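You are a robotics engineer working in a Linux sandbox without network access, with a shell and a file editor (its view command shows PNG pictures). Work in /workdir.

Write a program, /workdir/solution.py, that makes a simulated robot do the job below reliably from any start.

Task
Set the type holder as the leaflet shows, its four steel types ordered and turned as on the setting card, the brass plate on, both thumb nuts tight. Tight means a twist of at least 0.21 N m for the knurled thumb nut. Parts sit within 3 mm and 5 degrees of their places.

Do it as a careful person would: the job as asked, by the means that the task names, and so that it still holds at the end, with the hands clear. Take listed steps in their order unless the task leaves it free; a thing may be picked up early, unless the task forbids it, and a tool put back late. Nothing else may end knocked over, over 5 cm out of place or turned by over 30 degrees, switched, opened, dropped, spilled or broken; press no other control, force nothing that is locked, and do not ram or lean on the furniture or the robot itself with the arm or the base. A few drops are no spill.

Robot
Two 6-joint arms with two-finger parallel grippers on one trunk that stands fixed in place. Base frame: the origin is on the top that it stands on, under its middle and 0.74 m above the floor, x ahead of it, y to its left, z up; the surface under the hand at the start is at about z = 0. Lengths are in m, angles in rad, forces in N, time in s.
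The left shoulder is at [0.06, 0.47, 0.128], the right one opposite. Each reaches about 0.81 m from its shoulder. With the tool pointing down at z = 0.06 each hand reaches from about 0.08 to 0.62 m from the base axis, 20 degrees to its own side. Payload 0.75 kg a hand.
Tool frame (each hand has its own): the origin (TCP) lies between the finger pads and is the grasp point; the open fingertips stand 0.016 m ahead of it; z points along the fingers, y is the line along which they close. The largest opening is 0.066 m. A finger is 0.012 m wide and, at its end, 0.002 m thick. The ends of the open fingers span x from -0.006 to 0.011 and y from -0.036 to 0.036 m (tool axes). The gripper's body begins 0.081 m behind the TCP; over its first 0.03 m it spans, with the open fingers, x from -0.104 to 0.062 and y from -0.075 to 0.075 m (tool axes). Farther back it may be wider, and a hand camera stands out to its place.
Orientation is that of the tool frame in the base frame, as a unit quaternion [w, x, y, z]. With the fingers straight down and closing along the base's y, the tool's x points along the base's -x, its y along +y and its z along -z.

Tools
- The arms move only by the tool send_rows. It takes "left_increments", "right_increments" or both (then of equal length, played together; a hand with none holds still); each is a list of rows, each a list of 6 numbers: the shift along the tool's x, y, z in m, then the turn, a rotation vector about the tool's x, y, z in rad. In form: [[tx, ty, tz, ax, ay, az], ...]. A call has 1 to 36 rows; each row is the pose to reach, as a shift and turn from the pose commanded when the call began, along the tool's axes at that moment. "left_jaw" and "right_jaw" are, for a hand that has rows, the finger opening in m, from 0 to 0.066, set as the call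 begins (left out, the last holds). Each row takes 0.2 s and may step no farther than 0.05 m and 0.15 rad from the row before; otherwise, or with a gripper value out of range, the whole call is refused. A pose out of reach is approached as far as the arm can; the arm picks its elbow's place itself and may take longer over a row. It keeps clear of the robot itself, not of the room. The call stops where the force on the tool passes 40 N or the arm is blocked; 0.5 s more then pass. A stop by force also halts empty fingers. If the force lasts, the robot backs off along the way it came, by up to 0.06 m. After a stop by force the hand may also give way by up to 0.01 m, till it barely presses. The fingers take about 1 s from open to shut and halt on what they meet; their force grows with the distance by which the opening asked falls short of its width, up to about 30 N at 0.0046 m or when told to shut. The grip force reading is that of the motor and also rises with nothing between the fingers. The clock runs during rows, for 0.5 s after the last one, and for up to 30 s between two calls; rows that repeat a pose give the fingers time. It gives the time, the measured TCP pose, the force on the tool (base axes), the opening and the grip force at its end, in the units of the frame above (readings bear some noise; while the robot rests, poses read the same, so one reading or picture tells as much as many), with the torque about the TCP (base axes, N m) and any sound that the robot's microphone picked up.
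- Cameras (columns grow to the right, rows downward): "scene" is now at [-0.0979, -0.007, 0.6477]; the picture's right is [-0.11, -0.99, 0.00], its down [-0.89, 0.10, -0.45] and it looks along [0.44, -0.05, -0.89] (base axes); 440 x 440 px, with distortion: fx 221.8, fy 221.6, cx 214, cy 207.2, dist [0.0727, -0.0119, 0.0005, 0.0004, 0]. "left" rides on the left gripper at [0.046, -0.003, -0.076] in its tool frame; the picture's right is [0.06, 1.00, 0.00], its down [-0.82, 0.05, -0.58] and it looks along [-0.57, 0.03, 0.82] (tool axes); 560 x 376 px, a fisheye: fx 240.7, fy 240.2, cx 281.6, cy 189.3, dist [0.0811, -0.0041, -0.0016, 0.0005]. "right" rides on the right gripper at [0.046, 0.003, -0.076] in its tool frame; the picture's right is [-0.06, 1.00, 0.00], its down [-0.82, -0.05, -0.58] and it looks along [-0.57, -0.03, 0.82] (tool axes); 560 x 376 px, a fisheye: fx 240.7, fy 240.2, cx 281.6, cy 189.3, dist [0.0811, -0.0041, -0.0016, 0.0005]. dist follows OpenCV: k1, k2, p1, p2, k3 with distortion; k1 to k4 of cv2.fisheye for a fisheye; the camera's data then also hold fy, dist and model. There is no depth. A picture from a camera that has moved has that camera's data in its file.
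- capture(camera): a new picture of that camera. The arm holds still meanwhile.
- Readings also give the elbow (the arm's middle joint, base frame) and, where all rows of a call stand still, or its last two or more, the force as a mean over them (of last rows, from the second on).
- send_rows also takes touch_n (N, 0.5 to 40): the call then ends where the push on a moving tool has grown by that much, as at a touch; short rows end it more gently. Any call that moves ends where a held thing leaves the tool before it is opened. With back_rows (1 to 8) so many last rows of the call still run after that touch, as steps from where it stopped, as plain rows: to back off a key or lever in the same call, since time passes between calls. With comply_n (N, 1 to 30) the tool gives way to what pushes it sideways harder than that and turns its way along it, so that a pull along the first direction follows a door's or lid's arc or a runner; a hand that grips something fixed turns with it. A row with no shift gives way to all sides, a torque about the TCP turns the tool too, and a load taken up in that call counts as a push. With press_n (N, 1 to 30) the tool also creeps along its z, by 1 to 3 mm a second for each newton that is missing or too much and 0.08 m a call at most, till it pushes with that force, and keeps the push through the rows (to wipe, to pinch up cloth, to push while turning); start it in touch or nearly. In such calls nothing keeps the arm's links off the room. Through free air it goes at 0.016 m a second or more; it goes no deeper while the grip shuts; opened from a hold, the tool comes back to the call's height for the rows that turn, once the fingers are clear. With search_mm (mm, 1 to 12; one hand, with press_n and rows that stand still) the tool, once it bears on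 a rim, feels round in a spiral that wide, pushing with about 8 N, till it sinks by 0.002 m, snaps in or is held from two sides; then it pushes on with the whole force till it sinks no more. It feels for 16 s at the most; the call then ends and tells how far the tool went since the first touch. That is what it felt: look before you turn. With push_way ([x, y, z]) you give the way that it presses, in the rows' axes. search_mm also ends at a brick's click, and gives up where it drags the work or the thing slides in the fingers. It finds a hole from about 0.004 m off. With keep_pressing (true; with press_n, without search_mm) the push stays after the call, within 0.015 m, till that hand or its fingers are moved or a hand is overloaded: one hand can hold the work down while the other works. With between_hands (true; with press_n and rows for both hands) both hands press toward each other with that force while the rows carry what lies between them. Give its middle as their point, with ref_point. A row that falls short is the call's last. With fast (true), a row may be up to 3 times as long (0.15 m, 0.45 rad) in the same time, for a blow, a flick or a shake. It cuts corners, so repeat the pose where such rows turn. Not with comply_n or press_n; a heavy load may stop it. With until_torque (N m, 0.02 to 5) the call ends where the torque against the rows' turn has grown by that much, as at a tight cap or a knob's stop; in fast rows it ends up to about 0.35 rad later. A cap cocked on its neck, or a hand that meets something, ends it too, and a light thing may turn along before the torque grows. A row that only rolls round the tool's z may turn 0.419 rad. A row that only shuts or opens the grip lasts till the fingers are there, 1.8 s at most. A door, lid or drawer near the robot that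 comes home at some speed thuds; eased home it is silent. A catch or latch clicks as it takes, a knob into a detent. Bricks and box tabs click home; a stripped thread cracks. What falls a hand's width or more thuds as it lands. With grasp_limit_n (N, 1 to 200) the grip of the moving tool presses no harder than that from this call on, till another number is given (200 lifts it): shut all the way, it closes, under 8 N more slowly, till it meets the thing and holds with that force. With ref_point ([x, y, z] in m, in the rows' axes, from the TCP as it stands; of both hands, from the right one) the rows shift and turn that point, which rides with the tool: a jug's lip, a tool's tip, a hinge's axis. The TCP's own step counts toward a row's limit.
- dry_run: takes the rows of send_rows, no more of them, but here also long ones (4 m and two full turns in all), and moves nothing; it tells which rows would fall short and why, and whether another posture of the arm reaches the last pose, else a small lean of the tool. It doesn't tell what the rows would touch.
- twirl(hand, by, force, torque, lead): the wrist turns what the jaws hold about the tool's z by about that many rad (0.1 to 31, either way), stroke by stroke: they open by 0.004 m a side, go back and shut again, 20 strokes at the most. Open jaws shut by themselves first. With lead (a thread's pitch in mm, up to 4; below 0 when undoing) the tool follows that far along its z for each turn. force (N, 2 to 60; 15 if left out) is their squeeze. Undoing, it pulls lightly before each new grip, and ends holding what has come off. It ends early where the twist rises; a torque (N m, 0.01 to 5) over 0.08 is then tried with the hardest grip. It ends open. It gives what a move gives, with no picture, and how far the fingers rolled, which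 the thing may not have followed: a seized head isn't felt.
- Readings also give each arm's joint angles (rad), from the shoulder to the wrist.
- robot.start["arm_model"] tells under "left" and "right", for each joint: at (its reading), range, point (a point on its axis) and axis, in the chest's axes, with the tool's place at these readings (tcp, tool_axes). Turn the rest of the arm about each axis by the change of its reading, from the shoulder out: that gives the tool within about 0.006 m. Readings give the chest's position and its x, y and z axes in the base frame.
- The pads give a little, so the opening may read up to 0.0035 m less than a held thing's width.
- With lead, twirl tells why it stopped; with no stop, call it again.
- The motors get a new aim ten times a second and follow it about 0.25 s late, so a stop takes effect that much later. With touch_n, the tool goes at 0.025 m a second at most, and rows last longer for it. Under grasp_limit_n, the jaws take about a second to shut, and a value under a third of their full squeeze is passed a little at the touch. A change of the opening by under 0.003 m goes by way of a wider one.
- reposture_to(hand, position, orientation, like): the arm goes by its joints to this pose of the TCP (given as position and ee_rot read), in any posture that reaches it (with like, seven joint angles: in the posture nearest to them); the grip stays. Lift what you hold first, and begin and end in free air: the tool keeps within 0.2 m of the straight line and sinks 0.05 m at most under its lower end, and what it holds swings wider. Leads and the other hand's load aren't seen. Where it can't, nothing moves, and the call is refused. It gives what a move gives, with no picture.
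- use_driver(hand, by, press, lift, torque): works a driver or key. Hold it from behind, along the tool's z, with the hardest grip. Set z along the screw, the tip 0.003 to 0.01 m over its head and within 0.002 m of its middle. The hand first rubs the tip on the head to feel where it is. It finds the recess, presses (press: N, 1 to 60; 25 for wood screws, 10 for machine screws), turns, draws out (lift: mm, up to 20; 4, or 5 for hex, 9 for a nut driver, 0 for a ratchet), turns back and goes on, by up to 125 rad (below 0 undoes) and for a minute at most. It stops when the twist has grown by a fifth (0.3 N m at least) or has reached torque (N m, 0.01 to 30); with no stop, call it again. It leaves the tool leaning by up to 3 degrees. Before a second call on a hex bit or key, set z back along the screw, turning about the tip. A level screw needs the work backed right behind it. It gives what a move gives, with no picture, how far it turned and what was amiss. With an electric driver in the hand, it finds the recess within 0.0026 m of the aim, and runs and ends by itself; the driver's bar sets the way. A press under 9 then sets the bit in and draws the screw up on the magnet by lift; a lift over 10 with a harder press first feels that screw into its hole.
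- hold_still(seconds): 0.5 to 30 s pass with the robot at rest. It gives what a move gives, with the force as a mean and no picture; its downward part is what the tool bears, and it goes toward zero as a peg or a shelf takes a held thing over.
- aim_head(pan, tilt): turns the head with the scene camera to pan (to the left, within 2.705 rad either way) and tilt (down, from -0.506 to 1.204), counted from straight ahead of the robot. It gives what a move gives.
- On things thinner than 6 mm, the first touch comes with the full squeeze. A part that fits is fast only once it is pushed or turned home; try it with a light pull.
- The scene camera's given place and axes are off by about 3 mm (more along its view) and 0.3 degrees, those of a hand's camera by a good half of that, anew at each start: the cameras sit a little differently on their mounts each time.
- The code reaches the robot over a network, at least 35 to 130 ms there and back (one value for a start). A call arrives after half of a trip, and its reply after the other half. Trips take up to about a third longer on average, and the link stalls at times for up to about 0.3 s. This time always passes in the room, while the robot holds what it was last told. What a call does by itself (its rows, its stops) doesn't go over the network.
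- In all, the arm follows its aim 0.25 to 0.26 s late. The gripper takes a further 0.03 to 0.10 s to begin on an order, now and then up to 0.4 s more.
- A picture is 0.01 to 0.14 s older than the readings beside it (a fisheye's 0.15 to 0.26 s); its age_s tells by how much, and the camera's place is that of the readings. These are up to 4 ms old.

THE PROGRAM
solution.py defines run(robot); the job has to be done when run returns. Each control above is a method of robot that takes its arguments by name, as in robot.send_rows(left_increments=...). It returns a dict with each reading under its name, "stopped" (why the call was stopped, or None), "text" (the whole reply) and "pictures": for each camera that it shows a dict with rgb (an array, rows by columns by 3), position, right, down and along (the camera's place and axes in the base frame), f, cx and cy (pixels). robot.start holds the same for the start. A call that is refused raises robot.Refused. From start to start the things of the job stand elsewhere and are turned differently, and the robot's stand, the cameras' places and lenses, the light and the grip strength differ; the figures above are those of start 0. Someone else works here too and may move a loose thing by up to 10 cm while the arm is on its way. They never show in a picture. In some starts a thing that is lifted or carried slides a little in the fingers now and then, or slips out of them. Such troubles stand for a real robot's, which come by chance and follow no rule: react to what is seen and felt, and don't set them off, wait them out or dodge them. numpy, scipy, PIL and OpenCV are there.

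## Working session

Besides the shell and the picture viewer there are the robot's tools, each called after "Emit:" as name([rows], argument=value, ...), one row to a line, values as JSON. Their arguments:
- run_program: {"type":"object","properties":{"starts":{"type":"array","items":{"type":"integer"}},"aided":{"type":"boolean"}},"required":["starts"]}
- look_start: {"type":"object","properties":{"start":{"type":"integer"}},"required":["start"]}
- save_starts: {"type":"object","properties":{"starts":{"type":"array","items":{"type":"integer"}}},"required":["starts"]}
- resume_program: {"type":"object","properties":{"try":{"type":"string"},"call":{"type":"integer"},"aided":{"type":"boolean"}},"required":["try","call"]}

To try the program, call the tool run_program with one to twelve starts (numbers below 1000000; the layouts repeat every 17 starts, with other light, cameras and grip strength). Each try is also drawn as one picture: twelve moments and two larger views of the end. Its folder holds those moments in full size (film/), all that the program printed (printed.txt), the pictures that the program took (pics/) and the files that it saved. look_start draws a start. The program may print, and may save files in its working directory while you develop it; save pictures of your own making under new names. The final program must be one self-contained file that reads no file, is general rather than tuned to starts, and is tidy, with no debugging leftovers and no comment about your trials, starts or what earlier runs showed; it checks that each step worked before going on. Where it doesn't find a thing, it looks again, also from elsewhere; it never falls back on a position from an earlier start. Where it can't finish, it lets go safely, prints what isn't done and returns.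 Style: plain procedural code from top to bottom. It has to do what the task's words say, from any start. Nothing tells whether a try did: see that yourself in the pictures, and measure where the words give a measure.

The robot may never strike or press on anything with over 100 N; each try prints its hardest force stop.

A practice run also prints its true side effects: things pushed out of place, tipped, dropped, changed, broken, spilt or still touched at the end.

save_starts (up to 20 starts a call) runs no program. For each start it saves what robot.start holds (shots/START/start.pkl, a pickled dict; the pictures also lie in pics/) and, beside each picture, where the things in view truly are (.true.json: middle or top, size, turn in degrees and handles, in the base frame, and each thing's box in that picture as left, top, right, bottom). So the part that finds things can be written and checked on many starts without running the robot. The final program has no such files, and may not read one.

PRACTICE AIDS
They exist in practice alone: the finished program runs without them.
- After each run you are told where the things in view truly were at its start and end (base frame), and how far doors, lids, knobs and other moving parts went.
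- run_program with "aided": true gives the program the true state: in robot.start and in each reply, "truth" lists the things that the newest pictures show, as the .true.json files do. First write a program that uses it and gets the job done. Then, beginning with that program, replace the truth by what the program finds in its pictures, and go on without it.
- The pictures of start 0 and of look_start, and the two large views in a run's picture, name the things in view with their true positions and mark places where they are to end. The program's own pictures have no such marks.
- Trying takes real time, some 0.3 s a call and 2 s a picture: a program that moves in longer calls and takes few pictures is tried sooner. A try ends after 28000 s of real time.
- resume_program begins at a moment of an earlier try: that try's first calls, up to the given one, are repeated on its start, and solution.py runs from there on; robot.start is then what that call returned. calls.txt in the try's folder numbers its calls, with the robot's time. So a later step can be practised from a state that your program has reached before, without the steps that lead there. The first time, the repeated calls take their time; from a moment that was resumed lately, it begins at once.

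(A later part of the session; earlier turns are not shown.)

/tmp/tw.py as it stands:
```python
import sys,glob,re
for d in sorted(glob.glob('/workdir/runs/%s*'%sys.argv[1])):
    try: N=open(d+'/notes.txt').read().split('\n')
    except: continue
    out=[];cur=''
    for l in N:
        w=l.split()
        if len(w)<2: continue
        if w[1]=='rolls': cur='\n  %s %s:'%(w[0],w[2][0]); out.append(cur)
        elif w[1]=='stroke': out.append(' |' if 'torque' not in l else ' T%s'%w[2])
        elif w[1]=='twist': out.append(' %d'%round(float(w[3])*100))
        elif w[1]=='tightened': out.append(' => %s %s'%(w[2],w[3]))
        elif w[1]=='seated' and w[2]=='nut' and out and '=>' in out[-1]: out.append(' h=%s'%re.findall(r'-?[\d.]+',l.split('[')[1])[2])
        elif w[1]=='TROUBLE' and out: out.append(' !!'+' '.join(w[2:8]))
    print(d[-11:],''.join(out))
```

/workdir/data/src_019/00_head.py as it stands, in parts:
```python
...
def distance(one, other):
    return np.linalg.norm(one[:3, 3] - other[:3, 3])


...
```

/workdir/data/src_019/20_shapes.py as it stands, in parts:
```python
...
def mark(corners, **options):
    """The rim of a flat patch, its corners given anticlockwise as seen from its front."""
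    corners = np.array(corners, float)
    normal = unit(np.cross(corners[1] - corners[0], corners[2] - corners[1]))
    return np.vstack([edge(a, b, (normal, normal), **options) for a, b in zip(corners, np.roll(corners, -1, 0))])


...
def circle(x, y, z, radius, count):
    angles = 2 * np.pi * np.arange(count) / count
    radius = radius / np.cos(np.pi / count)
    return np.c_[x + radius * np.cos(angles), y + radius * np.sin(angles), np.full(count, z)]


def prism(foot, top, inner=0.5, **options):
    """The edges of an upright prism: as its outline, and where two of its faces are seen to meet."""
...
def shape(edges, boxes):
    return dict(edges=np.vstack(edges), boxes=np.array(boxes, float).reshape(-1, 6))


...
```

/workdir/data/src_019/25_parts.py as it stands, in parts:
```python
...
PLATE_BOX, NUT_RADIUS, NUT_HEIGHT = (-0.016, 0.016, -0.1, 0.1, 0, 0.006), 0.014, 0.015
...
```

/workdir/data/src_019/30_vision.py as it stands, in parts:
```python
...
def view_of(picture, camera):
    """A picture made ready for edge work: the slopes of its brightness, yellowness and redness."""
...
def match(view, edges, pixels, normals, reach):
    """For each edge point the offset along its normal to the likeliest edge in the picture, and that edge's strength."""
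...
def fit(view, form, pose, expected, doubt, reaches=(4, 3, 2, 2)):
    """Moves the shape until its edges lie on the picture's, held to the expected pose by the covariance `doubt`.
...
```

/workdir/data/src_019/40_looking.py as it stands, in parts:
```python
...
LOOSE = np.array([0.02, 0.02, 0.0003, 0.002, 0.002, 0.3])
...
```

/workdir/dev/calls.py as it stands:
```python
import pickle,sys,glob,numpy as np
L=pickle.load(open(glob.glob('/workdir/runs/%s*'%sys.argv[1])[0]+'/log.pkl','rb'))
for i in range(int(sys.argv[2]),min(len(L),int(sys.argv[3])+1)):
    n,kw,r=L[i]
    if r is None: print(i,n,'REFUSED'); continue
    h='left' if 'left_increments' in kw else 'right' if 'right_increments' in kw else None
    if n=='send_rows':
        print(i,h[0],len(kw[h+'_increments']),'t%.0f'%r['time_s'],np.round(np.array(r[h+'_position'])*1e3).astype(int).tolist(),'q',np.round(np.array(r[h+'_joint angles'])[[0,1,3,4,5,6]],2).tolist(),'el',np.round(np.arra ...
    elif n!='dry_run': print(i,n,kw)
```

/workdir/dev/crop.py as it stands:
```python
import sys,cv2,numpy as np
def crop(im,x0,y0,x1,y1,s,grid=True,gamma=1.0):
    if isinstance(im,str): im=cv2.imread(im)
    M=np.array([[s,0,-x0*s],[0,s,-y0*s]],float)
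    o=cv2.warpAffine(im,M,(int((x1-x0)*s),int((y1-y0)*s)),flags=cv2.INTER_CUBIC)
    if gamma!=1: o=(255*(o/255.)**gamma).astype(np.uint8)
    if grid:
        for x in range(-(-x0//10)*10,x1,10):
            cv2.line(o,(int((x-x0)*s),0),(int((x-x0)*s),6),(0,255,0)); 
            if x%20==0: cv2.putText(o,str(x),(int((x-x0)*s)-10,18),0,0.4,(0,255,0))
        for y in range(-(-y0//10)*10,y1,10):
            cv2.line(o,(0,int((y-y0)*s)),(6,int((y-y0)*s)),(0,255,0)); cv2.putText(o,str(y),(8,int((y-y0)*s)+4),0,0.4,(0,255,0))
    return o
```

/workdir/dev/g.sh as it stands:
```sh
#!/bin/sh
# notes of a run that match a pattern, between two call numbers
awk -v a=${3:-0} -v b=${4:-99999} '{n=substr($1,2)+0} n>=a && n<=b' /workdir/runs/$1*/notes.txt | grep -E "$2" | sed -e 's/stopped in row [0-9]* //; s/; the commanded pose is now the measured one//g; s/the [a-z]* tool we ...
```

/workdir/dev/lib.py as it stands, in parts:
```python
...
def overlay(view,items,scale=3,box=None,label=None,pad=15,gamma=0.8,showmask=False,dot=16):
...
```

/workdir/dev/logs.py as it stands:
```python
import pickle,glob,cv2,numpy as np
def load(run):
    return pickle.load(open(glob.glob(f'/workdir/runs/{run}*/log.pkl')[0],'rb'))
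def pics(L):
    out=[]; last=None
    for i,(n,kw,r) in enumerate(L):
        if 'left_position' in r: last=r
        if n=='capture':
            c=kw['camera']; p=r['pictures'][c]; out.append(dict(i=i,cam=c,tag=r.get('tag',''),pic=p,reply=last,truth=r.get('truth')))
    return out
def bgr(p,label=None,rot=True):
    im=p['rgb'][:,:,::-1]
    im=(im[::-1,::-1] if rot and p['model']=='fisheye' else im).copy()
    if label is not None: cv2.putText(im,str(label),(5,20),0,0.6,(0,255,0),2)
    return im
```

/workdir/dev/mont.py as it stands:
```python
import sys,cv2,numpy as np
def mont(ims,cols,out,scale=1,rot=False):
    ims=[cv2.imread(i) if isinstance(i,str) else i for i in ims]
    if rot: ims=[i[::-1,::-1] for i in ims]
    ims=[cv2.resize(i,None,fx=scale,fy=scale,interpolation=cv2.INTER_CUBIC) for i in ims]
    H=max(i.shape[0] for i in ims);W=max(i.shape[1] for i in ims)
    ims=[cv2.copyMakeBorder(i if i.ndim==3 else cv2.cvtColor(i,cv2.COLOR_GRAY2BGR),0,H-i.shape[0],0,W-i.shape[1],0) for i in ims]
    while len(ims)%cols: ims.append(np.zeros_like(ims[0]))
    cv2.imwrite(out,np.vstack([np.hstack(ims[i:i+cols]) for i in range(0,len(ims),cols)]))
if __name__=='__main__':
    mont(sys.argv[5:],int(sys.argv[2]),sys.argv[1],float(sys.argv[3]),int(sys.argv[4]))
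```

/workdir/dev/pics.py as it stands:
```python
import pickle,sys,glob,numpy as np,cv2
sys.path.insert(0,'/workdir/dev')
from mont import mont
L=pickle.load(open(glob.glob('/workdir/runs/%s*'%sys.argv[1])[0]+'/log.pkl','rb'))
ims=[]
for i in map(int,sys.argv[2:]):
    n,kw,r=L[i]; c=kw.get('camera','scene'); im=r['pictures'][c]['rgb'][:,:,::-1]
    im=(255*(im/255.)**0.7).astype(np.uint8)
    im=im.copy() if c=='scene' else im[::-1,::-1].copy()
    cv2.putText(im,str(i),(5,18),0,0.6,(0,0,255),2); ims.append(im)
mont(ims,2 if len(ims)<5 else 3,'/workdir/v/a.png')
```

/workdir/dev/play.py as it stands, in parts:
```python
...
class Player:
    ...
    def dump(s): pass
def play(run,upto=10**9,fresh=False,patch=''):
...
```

```bash
cd /workdir; python3 /tmp/tw.py 020; for r in 020_start58 020_start63; do dev/g.sh $r ' X|tightened' 0 9999 200; done
```

```text
020_start58 
  #328 r: | | | | | | | T-1.46 8 11 13 16 18 21 24 27 23 19 16 15 T-2.62 11 14 15 9 5 6 T-2.20 22 20 20 19 17 13 10 T-2.23 21 24 20 19 19 16 14 6 T-2.62 16 14 16 14 11 8 14 8 -7 => True 39.53 h=-2.3
  #749 l: | | | | | | | T-1.41 18 12 19 23 25 29 23 19 20 19 20 20 12 T-2.62 14 8 12 12 10 2 T-2.25 20 20 24 18 12 12 T-2.25 20 26 20 23 21 20 => True 39.52 h=0.4
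020_start63 
  #384 r: | | | | | | | T-2.39 14 20 26 24 23 27 31 28 35 30 26 29 27 T-2.69 17 31 31 30 28 21 23 18 => True 38.47 h=-1.3
  #791 l: | | | | | | | T-1.72 7 13 11 15 21 20 20 20 23 24 35 33 30 27 T-2.44 17 21 28 39 31 25 27 24 => True 39.04 h=0.1
#461 tightened True 39.53 [23.8 20.2 21. 15. ]
#487 X right 25.00 0.00 [0.2 -1.9 0.2] 26.40 20 17 18 7 11 12 12 2 0 0 -5 0 7 14 [-1.6 -1.2 0.5]
#507 X right 23.00 0.00 [0.2 -1.8 0.2] 26.60 17 18 14 14 14 11 10 3 0 -1 -5 -1 10 14 [-1.2 -1.1 0.7]
#528 X right 21.00 0.00 [-0.1 -1.7 -0.6] 26.60 20 21 15 14 11 11 10 7 4 0 -1 -2 -2 11 [-2. -1.7 -0.6]
#550 X right 19.00 0.00 [-0.6 -1.8 0.2] 26.60 17 20 18 14 12 10 5 1 0 3 0 -10 7 12 [-2.4 -2. -0.2]
#572 X right 23.00 3.00 [0.8 -1.8 -1.9] 26.60 18 22 17 18 12 13 13 11 6 6 1 1 -2 4 [0. -1.7 -1.5]
#594 X right 21.00 3.00 [1.6 -1.9 -1.6] 26.70 18 20 16 18 15 12 11 13 6 5 5 -2 -4 0 [0.2 -0.8 -0.8]
#610 X right 25.00 0.00 [1.8 -3.1 -1.7] 26.30 0 1 1 3 7 13 13 [2.7 1.7 0.1]
#625 X right 23.00 0.00 [0.9 -3.1 -0.3] 26.70 13 3 12 7 6 5 13 [2.8 1.7 0. ]
#641 X right 21.00 0.00 [1.6 -3.1 -0.8] 26.50 0 4 21 26 7 8 10 10 [2.4 2. 0.1]
#656 X right 19.00 0.00 [0.5 -3.2 -0.6] 26.70 18 15 -6 11 8 5 12 [2.8 1.3 -0.1]
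#676 X right 23.00 3.00 [-0.6 -3.2 0.2] 27.00 20 12 9 13 13 11 9 10 3 7 9 18 25 21 [-1.1 -1.3 0.3]
#698 X right 21.00 3.00 [1. -3.1 0.8] 27.20 13 18 13 16 6 8 5 3 -1 6 12 15 23 29 [-1.2 -0.9 -0.3]
#861 tightened True 39.52 [24.5 20.2 22.5]
#887 X left 25.00 0.00 [-0.4 -0.2 -0.2] 26.50 14 16 17 8 11 2 0 8 -10 -1 -1 12 23 24 [0.9 -0.2 0.9]
#907 X left 23.00 0.00 [-1.4 -0.4 0.6] 27.00 14 16 14 14 8 8 5 4 2 -4 0 12 14 23 [0.7 -0.7 0.5]
#929 X left 21.00 0.00 [-0.3 -0.4 0.7] 26.70 18 14 7 18 15 10 6 10 7 -2 -2 2 11 16 [-0.1 -0.8 0.6]
#951 X left 19.00 0.00 [-0.2 -0.5 0.3] 26.60 21 22 17 16 10 10 12 9 2 1 -10 -1 6 9 [1.2 0. -0.3]
#973 X left 23.00 3.00 [0.9 -0.3 -2.8] 26.50 26 20 22 11 13 16 8 9 10 2 5 1 -6 11 [-1.3 -2. 0.5]
#990 X left 21.00 3.00 [0.6 -0.3 1. ] 26.50 23 18 16 12 14 12 9 9 5 [-2.4 -2. 0.6]
#1013 X left 25.00 0.00 [1.5 -0.7 2.8] 27.20 14 11 8 11 10 5 1 -4 7 13 21 21 17 18 [-1.8 -0.9 0.5]
#1035 X left 23.00 0.00 [-0.8 -0.7 0.1] 26.80 15 15 14 9 9 6 3 4 2 8 18 24 25 21 [-0.6 -1.1 -1.1]
#1056 X left 21.00 0.00 [-0.9 -0.9 -0.3] 26.80 14 10 11 9 10 4 -2 1 -5 4 10 20 23 21 [-1.4 -1.4 0.1]
#1078 X left 19.00 0.00 [-0.3 -0.8 0.4] 26.70 18 13 8 10 6 9 9 3 2 -4 4 14 15 18 [1.6 -0.1 -0. ]
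#1098 X left 23.00 3.00 [-0.4 -0.7 -0.1] 26.80 18 18 12 17 12 10 10 11 3 3 8 15 22 [-1.5 -2.7 0.6]
#1120 X left 21.00 3.00 [-1.5 -0.8 0.5] 26.60 23 14 18 18 14 16 13 14 5 4 5 3 7 22 [0.2 -2.4 -0. ]
#480 tightened True 38.47 [31.2 30. ]
#511 X left 25.00 0.00 [0. -0.9 2.3] 26.80 12 13 5 8 0 1 1 10 22 22 32 30 33 28 [0.8 0.7 -1. ]
#533 X left 23.00 0.00 [0.4 -1. -0.3] 26.70 18 20 14 14 2 0 1 5 7 16 20 20 29 30 [0.9 0.8 -0.7]
#548 X left 21.00 0.00 [2.6 -1.1 -1. ] 26.50 25 12 31 15 10 23 21 [2.7 1.6 -0.3]
#570 X left 19.00 0.00 [-0.3 -0.8 1. ] 26.60 17 17 16 12 9 6 3 4 -4 11 14 21 33 27 [-1.7 -1.1 -0.5]
#592 X left 23.00 3.00 [0.8 -0.9 1.1] 26.60 22 17 17 12 15 6 3 1 0 7 15 25 25 28 [-1. -1.7 -1.3]
#614 X left 21.00 3.00 [0.4 -0.7 1.6] 26.70 28 25 18 15 15 6 8 5 -8 4 9 21 25 34 [-0.5 -1.6 -0.3]
#637 X left 25.00 0.00 [-1. 0.5 2.1] 26.80 14 11 7 2 -2 -1 10 22 26 35 29 24 27 25 [2.6 0.9 -0.2]
#659 X left 23.00 0.00 [-0. 0.6 0.4] 26.90 11 15 9 6 5 0 5 14 21 29 32 33 30 29 [1.2 0.6 -0.5]
#681 X left 21.00 0.00 [-0.5 0.7 0.7] 26.80 15 14 9 7 0 -2 6 6 18 31 34 38 30 34 [1.8 0.4 0.5]
#702 X left 19.00 0.00 [-0.2 0.7 0.4] 27.00 10 12 7 6 2 2 -4 6 16 24 31 30 33 29 [1.1 0.5 0.7]
#724 X left 23.00 3.00 [0.2 0.8 2.4] 26.90 23 15 14 10 7 5 2 4 13 23 29 39 30 29 [0.8 -0.9 -1. ]
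#741 X left 21.00 3.00 [0.2 0.9 0.4] 26.90 26 17 11 10 3 10 -2 -2 8 16 [-2.2 -2.1 0.3]
#883 tightened True 39.04 [31.2 30.8]
#911 X left 25.00 0.00 [-0.3 -0.6 0. ] 26.70 14 17 12 7 -5 3 -8 6 12 11 33 34 29 29 [-0.9 -1.3 -0.4]
#933 X left 23.00 0.00 [-0.5 -0.8 -0.8] 27.00 16 16 10 8 13 6 0 4 7 17 33 32 30 30 [-0.4 -1.3 -0.5]
#955 X left 21.00 0.00 [-0.7 -0.7 -0.1] 26.70 18 18 15 17 13 3 0 -2 4 12 20 28 30 30 [-1.4 -2. -0.5]
#976 X left 19.00 0.00 [0.5 -0.9 0. ] 26.80 27 23 23 10 10 15 -4 0 -2 2 18 22 31 34 [1.5 0.3 -0.3]
#993 X left 23.00 3.00 [0.5 -0.7 -0.3] 27.00 21 20 21 16 9 10 7 6 -16 [-2.4 -2. -0.3]
#1012 X left 21.00 3.00 [-0.3 -0.6 -0.3] 26.90 23 23 20 17 7 10 6 2 -4 -1 11 [-1.5 -2.6 -0.4]
#1035 X left 25.00 0.00 [-0.2 -0.5 0.5] 26.70 14 5 4 1 -2 4 13 22 32 38 31 29 18 22 [2.5 0.5 0.6]
#1057 X left 23.00 0.00 [-0. -0.6 1.2] 27.00 18 13 7 5 0 -2 2 6 25 25 28 30 25 22 [1.9 0.5 0.3]
#1078 X left 21.00 0.00 [-0.5 -0.7 0.7] 27.20 18 13 10 6 1 -2 -5 6 12 22 30 27 24 30 [2. 0.5 0.8]
#1100 X left 19.00 0.00 [-0.7 -0.5 0.3] 26.80 22 14 14 8 9 8 -2 5 14 27 30 34 33 29 [-0.6 -1. -1.1]
#1122 X left 23.00 3.00 [0. -0.4 -2.8] 26.90 18 14 10 6 5 4 -6 10 9 22 33 33 30 27 [-1. -2.5 -1. ]
#1143 X left 21.00 3.00 [0.2 -0.4 -0.1] 26.90 24 18 14 7 6 12 4 6 9 18 32 35 36 29 [-0.3 -2. -1.9]
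```

```bash
cd /workdir; for d in runs/01[6-9]* runs/020*; do echo -n "${d:5}: "; grep " shut " $d/notes.txt | awk '{printf "%s%.0f ", substr($4,1,1), $NF}'; echo; done | cut -c1-100
```

```text
016_start2: r33 r33 r33 l33 
017_start0: r30 l30 r30 r30 r30 r30 r30 
017_start3: l30 r30 l30 l30 r30 l30 r29 r30 l30 
017_start5: r33 r33 r34 l33 r33 r33 r17 r33 r26 r26 
017_start8: l30 l30 r30 l23 l30 l31 l30 r30 r30 l30 
018_start35: r33 l33 l33 l33 r33 r32 r33 
018_start36: l33 l33 l33 l33 r33 r33 r34 l34 
018_start38: l30 l30 l30 l30 l30 r30 r31 r30 l30 
018_start39: r33 r33 r33 l33 r33 r33 r33 r33 
018_start40: 
018_start41: 
018_start42: l31 l31 r31 
018_start43: r33 l32 l33 l32 l33 r32 r33 r33 
018_start44: l33 l34 l33 l33 r32 r33 l32 
018_start46: l33 l33 l33 
018_start47: l33 r33 l33 l33 r33 l33 r33 l33 
018_start48: l30 r30 r30 r30 l30 
019_start34: r33 r32 l33 l33 r32 r33 r33 r33 
019_start37: l28 r28 l28 l28 r28 l27 r28 l28 
019_start45: l33 l33 l33 l33 r33 r33 r33 l32 
019_start48: l30 r30 l31 l30 r30 r30 r30 r30 
019_start49: l33 l33 l33 l33 l33 l34 r33 l33 
019_start50: l27 r27 l27 l28 r27 r27 r27 
019_start56: l33 r33 r33 l33 r32 r33 r33 
019_start57: l33 r33 l33 l33 r33 
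019_start58: l22 r22 l23 l22 r22 r22 r21 
019_start59: l30 l30 l30 l30 l30 l30 r30 l30 r30 l31 l30 l30 r30 l30 r30 r30 r30 l30 
019_start63: l32 l32 l32 l32 l33 l32 r32 r32 l32 
019_start64: l33 r33 l33 l33 r33 l33 r33 l33 
020_start58: l22 r22 l21 l22 r22 r22 r22 
020_start63: l32 l32 r32 l32 l32 l32 r32 r32 l32 
```

```bash
cd /workdir; dev/g.sh 019_start57 'take|put down|TROUBLE|examine|search|press|off|seen after' 0 9999 170
```

```text
#19 examine [467. 153.7 0. ] 3 0.70 3 0.97
#23 examine [205.3 235.1 0. ] K 0.68 K 0.93
#27 examine [189.2 20. 0. ] 4 0.73 4 0.91
#33 examine [99.4 -1.4 0. ] 7 0.69 7 0.97
#41 examine [-80.5 367.4 -0. ] fallen 0.28 4 0.72
#49 examine [360.5 -228.7 0. ] nut 0.37 7 0.62
#57 examine [-93.1 354.3 0. ] fallen 0.25 4 0.71
#61 examine [-80.5 367.4 -0. ] fallen 0.19 7 0.71
#72 take K left direct 0.93 lean 0.15 [204.9 232.7 0. ] [298.5 -70.2 24. ] 18.00
#92 off [-0. 0.2 23.2 0.5 0.2 0.3]
#97 press 6 {'search_mm': 4} (left hand): SANK ['went: [-0.0029, -0.0005, -0.0146]'] [-2.7, 5.3, -1.9]
#98 seen after [-1. -1.4 2.9 -0.7 -0.2 -0.2]
#115 take 4 right direct 0.68 lean 0.00 [190.1 18.5 0. ] [298.4 -44.2 24. ] 18.00
#137 off [-0.7 0.6 22.5 0.2 -0.1 0.3]
#142 press 6 {'search_mm': 4} (right hand): SANK ['went: [0.0005, -0.0047, -0.0159]'] [-1.0, -1.6, 0.0]
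#143 seen after [0.8 -4.2 1.1 -1.4 -0.2 0.8]
#148 off [0.5 1.9 24.9 1.8 -0. -0.2]
#153 press 6 {'search_mm': 4} (right hand): SANK ['went: [0.0007, -0.0058, -0.0158]'] [-2.1, -1.9, -0.7]
#154 seen after [0.2 -3.6 1.5 -0.7 -0.2 0.6]
#171 take 3 left direct 0.54 lean 0.00 [466.3 154.6 0. ] [298.3 -18.2 24. ] 18.00
#186 TROUBLE the left arm was stopped on its way ((left hand): the held thing left the tool)
#187 search ('3', 'fallen') 0
#194 examine [392.7 120.5 0. ] fallen 0.74 4 0.60
#198 examine [-85.1 354.6 -0. ] fallen 0.24 4 0.72
#206 examine [360.3 -228.9 0. ] nut 0.49 7 0.66
#214 examine [-93. 354.5 0. ] fallen 0.17 4 0.69
#218 examine [-62.8 384.6 0. ] fallen 0.47 7 0.63
#229 take fallen left relay 0.36 lean 0.00 [393.3 117.9 0. ] [120. 90. 0.] 18.00
#251 press 2 {} None [] [0.3, 0.3, 7.4]
#251 put down [1.6 0.4 1.5 0. -0.2 -0.4]
#267 take fallen right relay 0.25 lean 0.00 [121.6 90.4 0. ] [120. -90. 0.] 18.00
#279 TROUBLE the fallen has slipped out of the fingers
#281 TROUBLE no hand can grip the fallen
#281 TROUBLE no hand can grip the fallen
#281 TROUBLE no hand can grip the fallen
#281 TROUBLE no hand can grip the fallen
#281 TROUBLE no hand can grip the fallen
#281 TROUBLE no hand can grip the fallen
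```

```bash
cd /workdir; python3 dev/pics.py 019_start57 49 206 218 187 278 279 2>&1 | tail -1; python3 dev/calls.py 019_start57 186 190;  python3 dev/calls.py 019_start57 268 281; dev/g.sh 019_start57 '.' 267 281
```

```text
KeyError: 'scene'
186 l 26 t251 [375, 58, 140] q [0.94, 0.59, 1.0, -0.05, 1.54, 0.55] el  F [4, -7, 2] w0.0 in row 17 (left hand): the held thing left the tool; the commanded  
187 l 2 t252 [374, 60, 140] q [0.94, 0.59, 1.0, -0.05, 1.55, 0.55] el  F [-2, 3, -2] w14.0  
189 l 16 t256 [209, 478, 286] q [-0.06, -0.68, 1.95, 0.01, 1.84, -0.08] el  F [-1, -1, -4] w14.0  
190 capture {'camera': 'scene'}
269 r 17 t407 [128, 86, 121] q [1.44, 1.0, 0.29, 0.03, 1.92, 1.48] el  F [-1, -6, -1] w50.0  
270 r 5 t409 [123, 84, 59] q [1.44, 0.86, 0.78, 0.04, 1.54, 1.48] el  F [2, 12, -1] w31.9  
271 capture {'camera': 'right'}
272 r 2 t410 [123, 87, 52] q [1.44, 0.87, 0.78, 0.04, 1.52, 1.46] el  F [-1, -11, -1] w31.9  
273 r 3 t411 [126, 87, 20] q [1.44, 0.89, 0.84, 0.04, 1.43, 1.45] el  F [0, 2, 2] w31.9  
274 r 2 t412 [125, 87, 18] q [1.44, 0.9, 0.84, 0.04, 1.44, 1.46] el  F [-2, -9, 0] w31.9  
275 r 2 t413 [125, 88, 18] q [1.44, 0.9, 0.84, 0.04, 1.44, 1.46] el  F [-1, -9, 1] w31.9  
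276 capture {'camera': 'right'}
277 r 2 t414 [125, 88, 19] q [1.44, 0.9, 0.83, 0.04, 1.44, 1.47] el  F [0, 1, -2] w31.9  
278 r 2 t416 [125, 89, 19] q [1.44, 0.9, 0.83, 0.04, 1.44, 1.47] el  F [0, 3, 0] w17.0  
279 r 8 t418 [125, 88, 57] q [1.44, 0.88, 0.75, 0.04, 1.55, 1.48] el  F [0, 0, -4] w0.2  
280 r 2 t419 [126, 90, 62] q [1.44, 0.88, 0.73, 0.04, 1.56, 1.48] el  F [0, 6, -1] w14.1  
281 r 6 t421 [126, 90, 103] q [1.44, 0.89, 0.57, 0.04, 1.71, 1.48] el  F [-3, -13, -3] w14.1  
#267 take fallen right relay 0.25 lean 0.00 [121.6 90.4 0. ] [120. -90. 0.] 18.00
#271 locate fallen [1. 2.5 -0.6 0.1 -0.1 1.2] 0.63
#276 locate fallen [1.6 -0.2 -0.5 0. -0.1 -0.9] 0.64
#278 shut fallen right [1. 0.3 0.1 0. 0.4 0.1] 17.00 32.70
#279 TROUBLE the fallen has slipped out of the fingers
#281 TROUBLE no hand can grip the fallen
#281 TROUBLE no hand can grip the fallen
#281 TROUBLE no hand can grip the fallen
#281 TROUBLE no hand can grip the fallen
#281 TROUBLE no hand can grip the fallen
#281 TROUBLE no hand can grip the fallen
```

```bash
cd /workdir; python3 dev/pics.py 019_start57 49 206 218 190 
```

```text
(no output)
```

View /workdir/v/a.png

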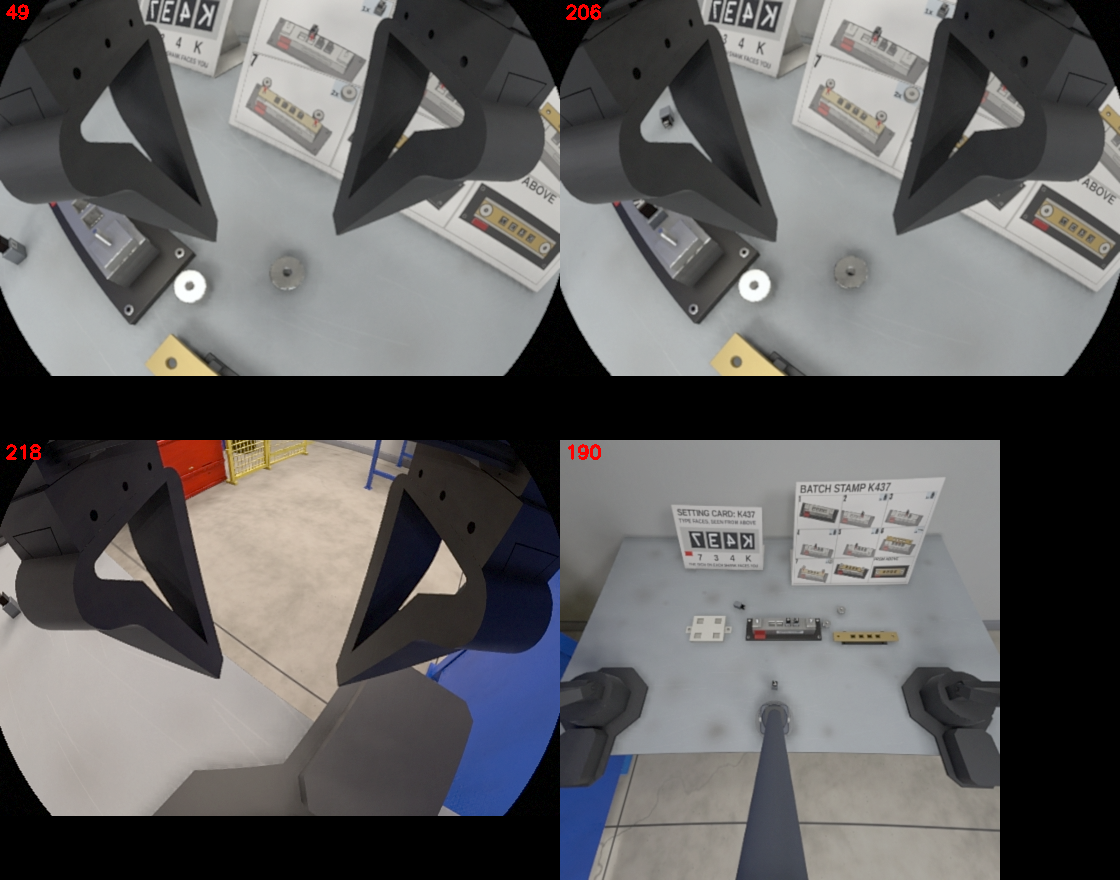

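```bash
cd /workdir; for d in runs/01[0-9]* runs/020*; do [ -f $d/notes.txt ] && awk -v r=${d:5} '/ take /{t=$3; sub(/.*lean/,"",$0); gsub(/ +/," "); tk=$0} /left the tool|slipped out|not where/{print r, t, tk, "|", $1,$NF,$(NF-1); w=2; next} w>0&&/examine| take /{w--; gsub(/ +/," "); print "      ",$0}' $d/notes.txt; done | cut -c1-130 | head -90
```

```text
015_start2 nut  0.00 [ 133.6 -135.8 0. ] [249.2 32.9 62. ] | #150 177.0)] 0.064],
018_start38 4  0.00 [412. 432. 0.] [301.7 61. 24. ] | #118 fingers the
       #128 examine [416.6 438.9 0. ] 4 0.75 4 0.89
018_start39 plate  0.00 [ 61.1 -310.9 14. ] [101.2 -25.4 50. ] | #284 was it
018_start39 nut  0.00 [ 72.1 -223.6 0. ] [ 101.1 -111.4 62. ] | #338 was it
       #475 examine [ 63.9 -221. 0. ] fallen 0.43 3 0.71
       #479 examine [ 63.9 -221. 0. ] fallen 0.31 3 0.67
018_start46 run: #134 dry run: 35 row 31, 32, 33, 34 (row 31: the arm can't take that pose from this posture; short by 0.005 m and
       #152 examine [118.1 69.8 -0. ] fallen 0.62 7 0.78
       #158 dry run: 12 row 9, 10, 11, 12 (row 9: the arm can't take that pose from this posture; short by 0.025 m and 0.087 rad; 
018_start47 7  0.00 [427.5 405.7 0. ] [298.2 112.9 24. ] | #195 was it
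       #205 examine [428.7 407.5 0. ] 7 0.65 7 0.94
018_start48 4  0.15 [ 381.7 -103.8 0. ] [248.6 7.9 24. ] | #113 fingers the
       #123 examine [ 383.7 -104.5 -0. ] 4 0.57 4 0.93
018_start48 4  0.00 [ 386.4 -104.4 -0. ] [248.6 7.9 24. ] | #146 fingers the
       #157 examine [ 408.8 -104.6 0. ] fallen 0.50 7 0.69
018_start48 fallen  0.33 [ 405.7 -116.7 0. ] [120. -60. 0.] | #165 was it
       #175 examine [350.7 -50.5 -0. ] fallen 0.55 7 0.74
019_start34 K  0.00 [126.7 -28.3 -0. ] [244.3 -61.2 24. ] 18.00 | #77 one) measured
       #85 examine [139.8 -23.8 -0. ] K 0.56 K 0.92
       #89 examine [ 299. -268.9 0. ] nut 0.46 7 0.67
019_start48 plate  0.00 [ 212.8 -238.3 14. ] [248.7 20.5 50. ] 32.00 | #243 one) measured
019_start48 nut  0.25 [ 50.1 -179. -0. ] [248.7 106.5 62. ] 28.00 | #625 comma the
019_start48 nut  0.25 [ 50.1 -179. -0. ] [248.7 106.5 62. ] 28.00 | #625 one) measured
019_start49 plate  0.30 [ 167.2 -135.1 14. ] [202.3 123.5 50. ] 32.00 | #238 one) measured
       #246 examine [326.5 150.8 0. ] nut 0.38 7 0.83
       #432 examine [326.4 150.9 0. ] nut 0.37 7 0.84
019_start49 nut  0.00 [329.4 150.5 -0. ] [202.1 209.5 62. ] 28.00 | #462 was it
       #473 examine [297.8 56.5 0. ] nut 0.40 7 0.68
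       #479 examine [ 262.8 -522.7 -0. ] fallen 0.25 7 0.65
019_start57 3  0.00 [466.3 154.6 0. ] [298.3 -18.2 24. ] 18.00 | #186 one) measured
       #194 examine [392.7 120.5 0. ] fallen 0.74 4 0.60
       #198 examine [-85.1 354.6 -0. ] fallen 0.24 4 0.72
019_start57 fallen  0.00 [121.6 90.4 0. ] [120. -90. 0.] 18.00 | #279 fingers the
019_start58 nut  0.25 [ 431.6 -200.5 0. ] [305.8 52.1 62. ] 28.00 | #579 comma the
019_start58 nut  0.25 [ 431.6 -200.5 0. ] [305.8 52.1 62. ] 28.00 | #579 one) measured
019_start58 nut  0.25 [ 431.6 -200.5 0. ] [305.8 52.1 62. ] 28.00 | #621 comman the
019_start58 nut  0.25 [ 431.6 -200.5 0. ] [305.8 52.1 62. ] 28.00 | #621 one) measured
019_start58 nut  0.25 [ 431.6 -200.5 0. ] [305.8 52.1 62. ] 28.00 | #659 comman the
019_start58 nut  0.25 [ 431.6 -200.5 0. ] [305.8 52.1 62. ] 28.00 | #659 one) measured
019_start58 nut  0.25 [ 431.6 -200.5 0. ] [305.8 52.1 62. ] 28.00 | #708 comman the
019_start58 nut  0.25 [ 431.6 -200.5 0. ] [305.8 52.1 62. ] 28.00 | #708 one) measured
019_start59 4  0.00 [211.4 201.4 0. ] [95.3 6.2 24. ] 18.00 | #108 one) measured
       #143 examine [210.4 241.2 0. ] fallen 0.41 7 0.70
       #150 examine [199.2 274. -0. ] fallen 0.72 4 0.65
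019_start59 3  0.00 [208.9 -47. -0. ] [95.1 32.2 24. ] 18.00 | #373 one) measured
       #381 examine [216.8 -33. -0. ] fallen 0.63 7 0.74
       #490 examine [208.4 -61.3 0. ] 3 0.64 3 0.96
019_start59 plate  0.00 [ 61.8 -242.9 14. ] [95.2 19.2 50. ] 32.00 | #633 fingers the
019_start63 nut  0.00 [328.4 -31.4 0. ] [245.5 -12.5 62. ] 28.00 | #469 comma the
019_start63 nut  0.00 [328.4 -31.4 0. ] [245.5 -12.5 62. ] 28.00 | #469 one) measured
019_start63 nut  0.00 [328.4 -31.4 0. ] [245.5 -12.5 62. ] 28.00 | #494 comman the
019_start63 nut  0.00 [328.4 -31.4 0. ] [245.5 -12.5 62. ] 28.00 | #494 one) measured
019_start63 nut  0.00 [348. 149.6 0. ] [244.7 159.5 62. ] 28.00 | #849 comman the
019_start63 nut  0.00 [348. 149.6 0. ] [244.7 159.5 62. ] 28.00 | #849 one) measured
```

```bash
cd /workdir; cat > /tmp/ex.py <<'E'
import glob,re,json,numpy as np,collections
T={}
for s in range(17):
    L=[]
    for c in ('scene','left','right'):
        L+=[(t['name'],t['centre']) for t in json.load(open(f'/workdir/shots/{s}/pics/000_{c}.true.json'))['things'] if 'steel' in t['name'] or 'nut' in t['name']]
    T[s]=L
R=collections.defaultdict(list)
for d in sorted(glob.glob('/workdir/runs/01[5-9]*')+glob.glob('/workdir/runs/02*')):
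    s=int(d.split('start')[1])
    try: N=open(d+'/notes.txt').read().split('\n')
    except: continue
    tr=False
    for l in N:
        if 'TROUBLE' in l or 'put down' in l: tr=True
        m=re.match(r'#(\d+) examine \[(.*)\] (\S+) (\S+)',l)
        if not m: continue
        p=np.array(m[2].split(),float)[:2]/1e3
        n,dd=min(((n,np.linalg.norm(p-c[:2])) for n,c in T[s%17]),key=lambda x:x[1])
        k=m[3] if m[3] in('nut','fallen') else 'type'
        R[(k,n[-4:] if dd<0.025 else 'later' if tr else 'none')].append((float(m[4]),s,int(m[1]),(p*1e3).astype(int).tolist()))
for k,v in sorted(R.items()):
    v.sort(); print(k,len(v),[x[0] for x in v][:14] if k[1] in('type',' nut') else [(x[0],x[1],x[3]) for x in v][:24])
E
python3 /tmp/ex.py
```

```text
('fallen', 'later') 15 [(0.17, 41, [-82, 357]), (0.17, 57, [-93, 354]), (0.24, 57, [-85, 354]), (0.25, 49, [262, -522]), (0.28, 49, [37, 31]), (0.31, 39, [63, -221]), (0.31, 49, [38, 30]), (0.41, 59, [210, 241]), (0.43, 39, [63, -221]), (0.47, 57, [-62, 384]), (0.5, 48, [408, -104]), (0.55, 48, [350, -50]), (0.62, 46, [118, 69]), (0.72, 59, [199, 274]), (0.74, 57, [392, 120])]
('fallen', 'none') 4 [(0.19, 57, [-80, 367]), (0.25, 57, [-93, 354]), (0.28, 57, [-80, 367]), (0.32, 40, [-80, 377])]
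('fallen', 'type') 9 [0.54, 0.63, 0.65, 0.65, 0.66, 0.69, 0.71, 0.77, 0.79]
('nut', ' nut') 68 [0.37, 0.37, 0.37, 0.38, 0.41, 0.42, 0.43, 0.43, 0.46, 0.47, 0.48, 0.49, 0.49, 0.5]
('nut', 'later') 3 [(0.4, 49, [297, 56]), (0.51, 49, [288, 55]), (0.92, 5, [111, -193])]
('nut', 'none') 3 [(0.14, 58, [-77, 352]), (0.15, 58, [-72, 357]), (0.46, 39, [67, -201])]
('type', 'later') 5 [(0.57, 59, [210, 330]), (0.6, 8, [210, 60]), (0.69, 59, [208, 61]), (0.72, 63, [86, 152]), (0.79, 63, [92, 150])]
('type', 'type') 155 [0.49, 0.49, 0.5, 0.51, 0.51, 0.52, 0.52, 0.54, 0.54, 0.55, 0.55, 0.56, 0.56, 0.56]
```

```bash
cd /workdir; cat > /tmp/n1.py <<'E'
exec(open('/workdir/dev/play.py').read())
import glob,re,pickle
out=[]
for run,upto in (('019_start49',246),('019_start57',206),('019_start34',89),('018_start39',479)):
    play(run,upto+1)
    N=open(glob.glob('/workdir/runs/%s*'%run)[0]+'/notes.txt').read()
    for m in re.finditer(r'#(\d+) examine \[(.*)\] (nut|fallen) (\S+)',N):
        i=int(m[1]); ss=[s for s in S if s['i']==i and s['name']=='nut' and 'hand' in s['view']]
        if ss and i<=upto and float(m[2].split()[0])>0: out.append((run,i,max(ss,key=lambda s:s['score']),m[3],m[4]))
ims=[]
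for run,i,s,k,sc in out:
    ims+=[overlay(s['view'],[(s['form'],s['pose'])],5,26,'%s %d %.2f %s'%(run[-2:],i,s['score'],k),dot=d) for d in (0,14)]
mont(ims[:24],6,'/workdir/v/a.png')
pickle.dump(out,open('/workdir/data/nuts_low.pkl','wb'))
E
time python3 /tmp/n1.py
```

```text
Trouble: the left arm was stopped on its way (stopped in row 6 (left hand): the held thing left the tool; the commanded pose is now the measured one).
endTraceback (most recent call last):
  File "/tmp/n1.py", line 6, in <module>
    N=open(glob.glob('/workdir/runs/%s*'%run)[0]+'/notes.txt').read()
           ~~~~~~~~~~~~~~~~~~~~~~~~~~~~~~~~~~^^^
IndexError: list index out of range

real	0m44.680s
user	0m43.583s
sys	0m0.869s
```

View /workdir/v/a.png

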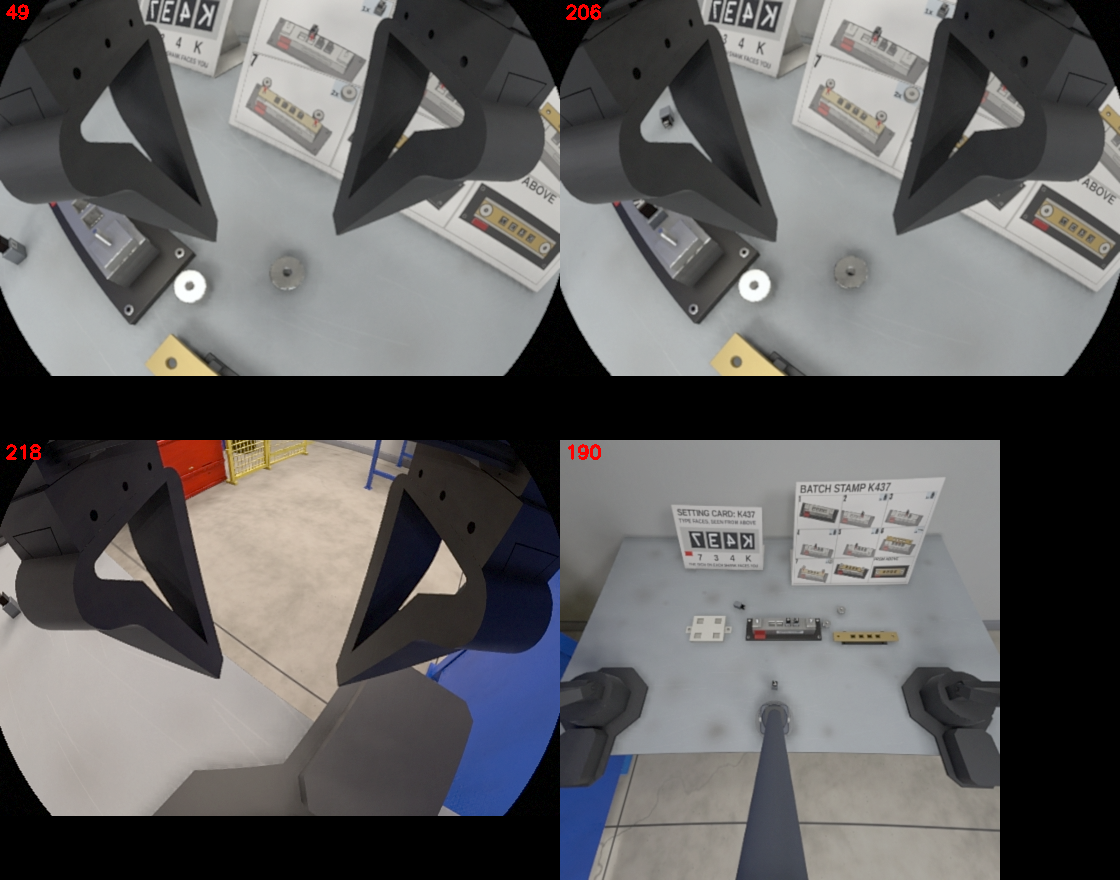

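```bash
cd /workdir; sed -i 's/for run,upto in/for rn,upto_ in/; s/play(run,upto+1)/play(rn,upto_+1)/; s/%run)/%rn)/; s/i<=upto /i<=upto_ /; s/out.append((run,/out_.append((rn,/; s/^out=\[\]/out_=[]/; s/for run,i,s,k,sc in out:/for rn,i,s,k,sc in out_:/; s/run\[-2:\]/rn[-2:]/; s/pickle.dump(out,/pickle.dump(out_,/' /tmp/n1.py; time python3 /tmp/n1.py >/dev/null
```

```text
real	2m59.722s
user	2m54.610s
sys	0m1.790s
```

View /workdir/v/a.png

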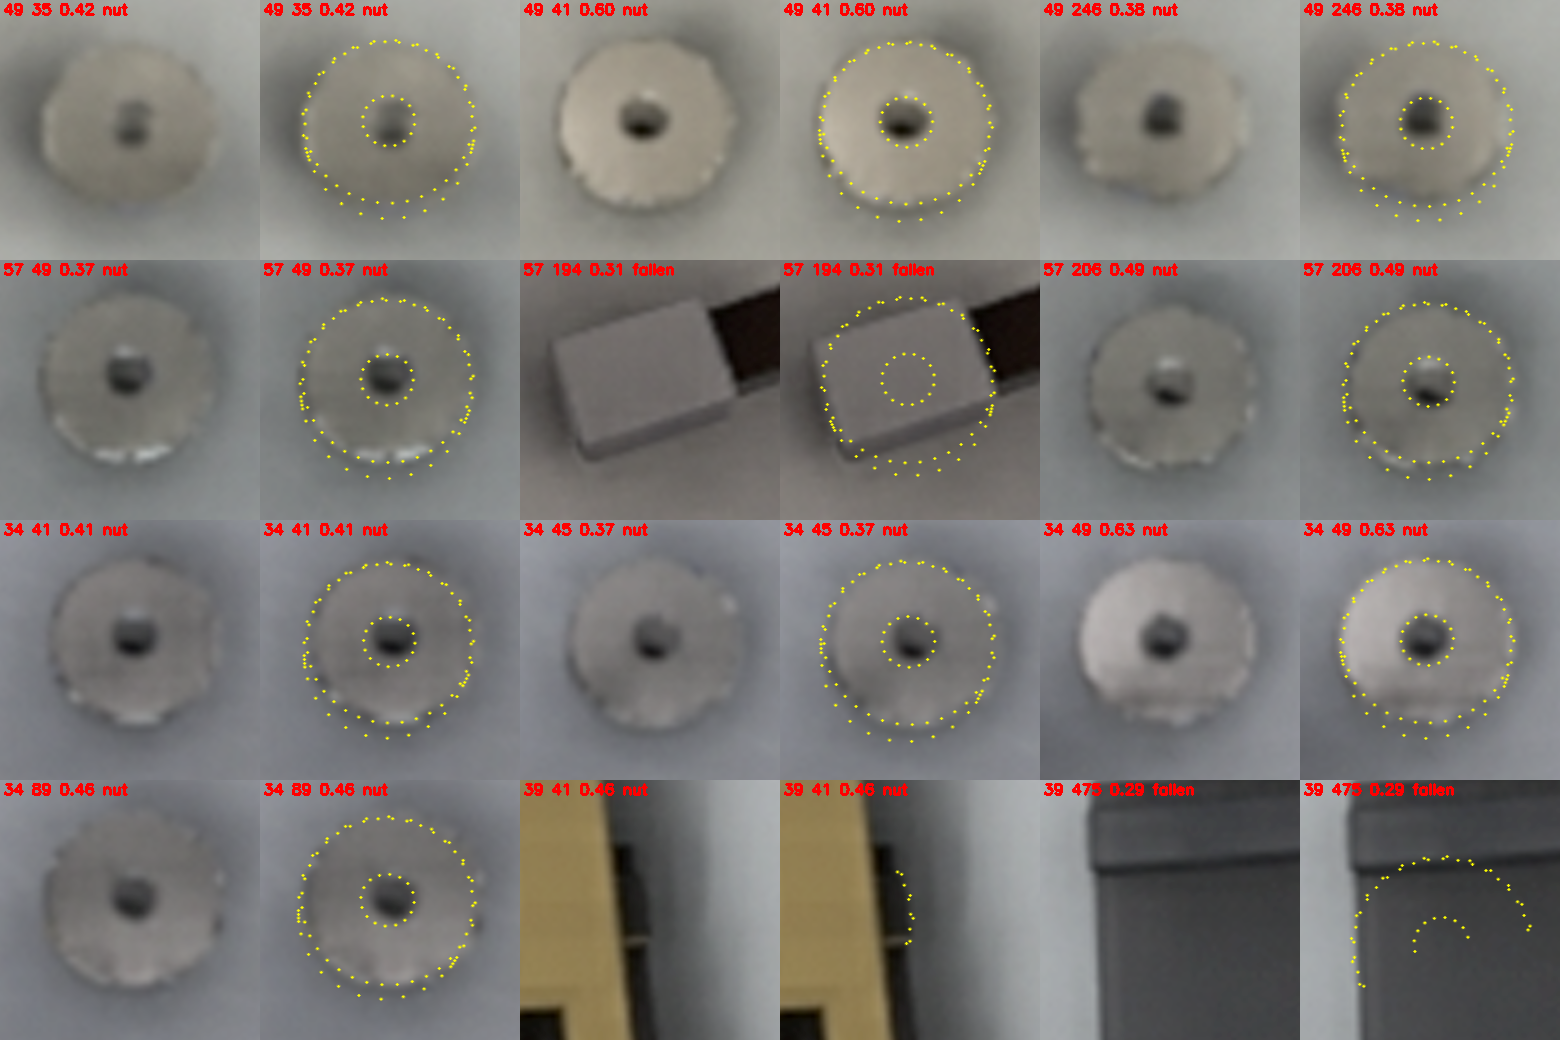

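```bash
cd /workdir; cat > /tmp/n2.py <<'E'
exec(open('/workdir/dev/lib.py').read())
import pickle
D=pickle.load(open('/workdir/data/nuts_low.pkl','rb'))
def ns(r,w,z=NUT_HEIGHT-0.0005,w2=1.5):
    edges = [prism(circle(0, 0, 0.0033, 0.01375, 24), 0.0145, inner=0, weight=0.5), mark(circle(0, 0, NUT_HEIGHT, 0.0133, 36)),
             mark(circle(0, 0, NUT_HEIGHT, 0.00415, 16), weight=w2), mark(circle(0, 0, z, r, 16), side=-1, weight=w)]
    return shape(edges, [(-x, x, -y, y, 0.0033, 0.014) for x, y in ((0.0122, 0.0047), (0.0093, 0.0093), (0.0047, 0.0122))])
V=[]
for rn,i,s,k,sc in D:
    v=view_of(s['view'],s['view']['camera']); v['mask']=s['view']['mask']; v.pop('hand'); V.append((v,s['pose']))
for a in ((0.003,0),(0.0027,1.5),(0.003,1.5),(0.0033,1.5),(0.003,2.5),(0.003,2.5,0.0145,0),(0.0033,2.5,0.0145,0)):
    f=ns(*a); R=[fit(v,f,p,p,np.diag(LOOSE)**2) for v,p in V]
    print(a,np.round([r[1] for r in R],2),np.round([distance(r[0],p)*1e3 for r,(v,p) in zip(R,V)],1))
E
python3 /tmp/n2.py
```

```text
(0.003, 0) [0.42 0.61 0.38 0.37 0.31 0.49 0.4  0.37 0.63 0.44 0.46 0.3  0.27] [0.  0.  0.  0.2 0.1 0.2 0.1 0.1 0.  0.  0.  0.  0. ]
(0.0027, 1.5) [0.41 0.59 0.42 0.42 0.24 0.45 0.44 0.4  0.56 0.45 0.4  0.22 0.21] [0.6 0.1 0.6 0.1 0.1 0.6 0.7 0.4 0.1 0.2 0.  0.  0. ]
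(0.003, 1.5) [0.43 0.62 0.43 0.45 0.24 0.49 0.45 0.42 0.6  0.47 0.4  0.22 0.2 ] [0.3 0.2 1.1 0.5 0.1 0.7 0.9 0.9 0.  0.5 0.  0.  0. ]
(0.0033, 1.5) [0.45 0.64 0.42 0.46 0.24 0.48 0.46 0.47 0.64 0.48 0.4  0.22 0.21] [0.2 0.2 1.2 0.6 0.1 0.4 0.8 1.2 0.2 0.7 0.  0.  0. ]
(0.003, 2.5) [0.44 0.64 0.48 0.49 0.21 0.5  0.49 0.44 0.59 0.5  0.37 0.19 0.18] [0.4 0.2 1.1 0.6 0.1 0.8 0.9 0.9 0.1 0.7 0.  0.  0. ]
(0.003, 2.5, 0.0145, 0) [0.45 0.7  0.55 0.54 0.26 0.54 0.53 0.43 0.59 0.54 0.42 0.24 0.22] [0.4 0.2 1.1 0.6 0.1 0.9 0.9 0.8 0.2 0.8 0.  0.  0. ]
(0.0033, 2.5, 0.0145, 0) [0.47 0.72 0.55 0.55 0.26 0.52 0.55 0.49 0.66 0.58 0.42 0.24 0.22] [0.5 0.3 1.3 0.8 0.1 0.8 1.2 1.2 0.3 1.1 0.  0.  0.1]
```

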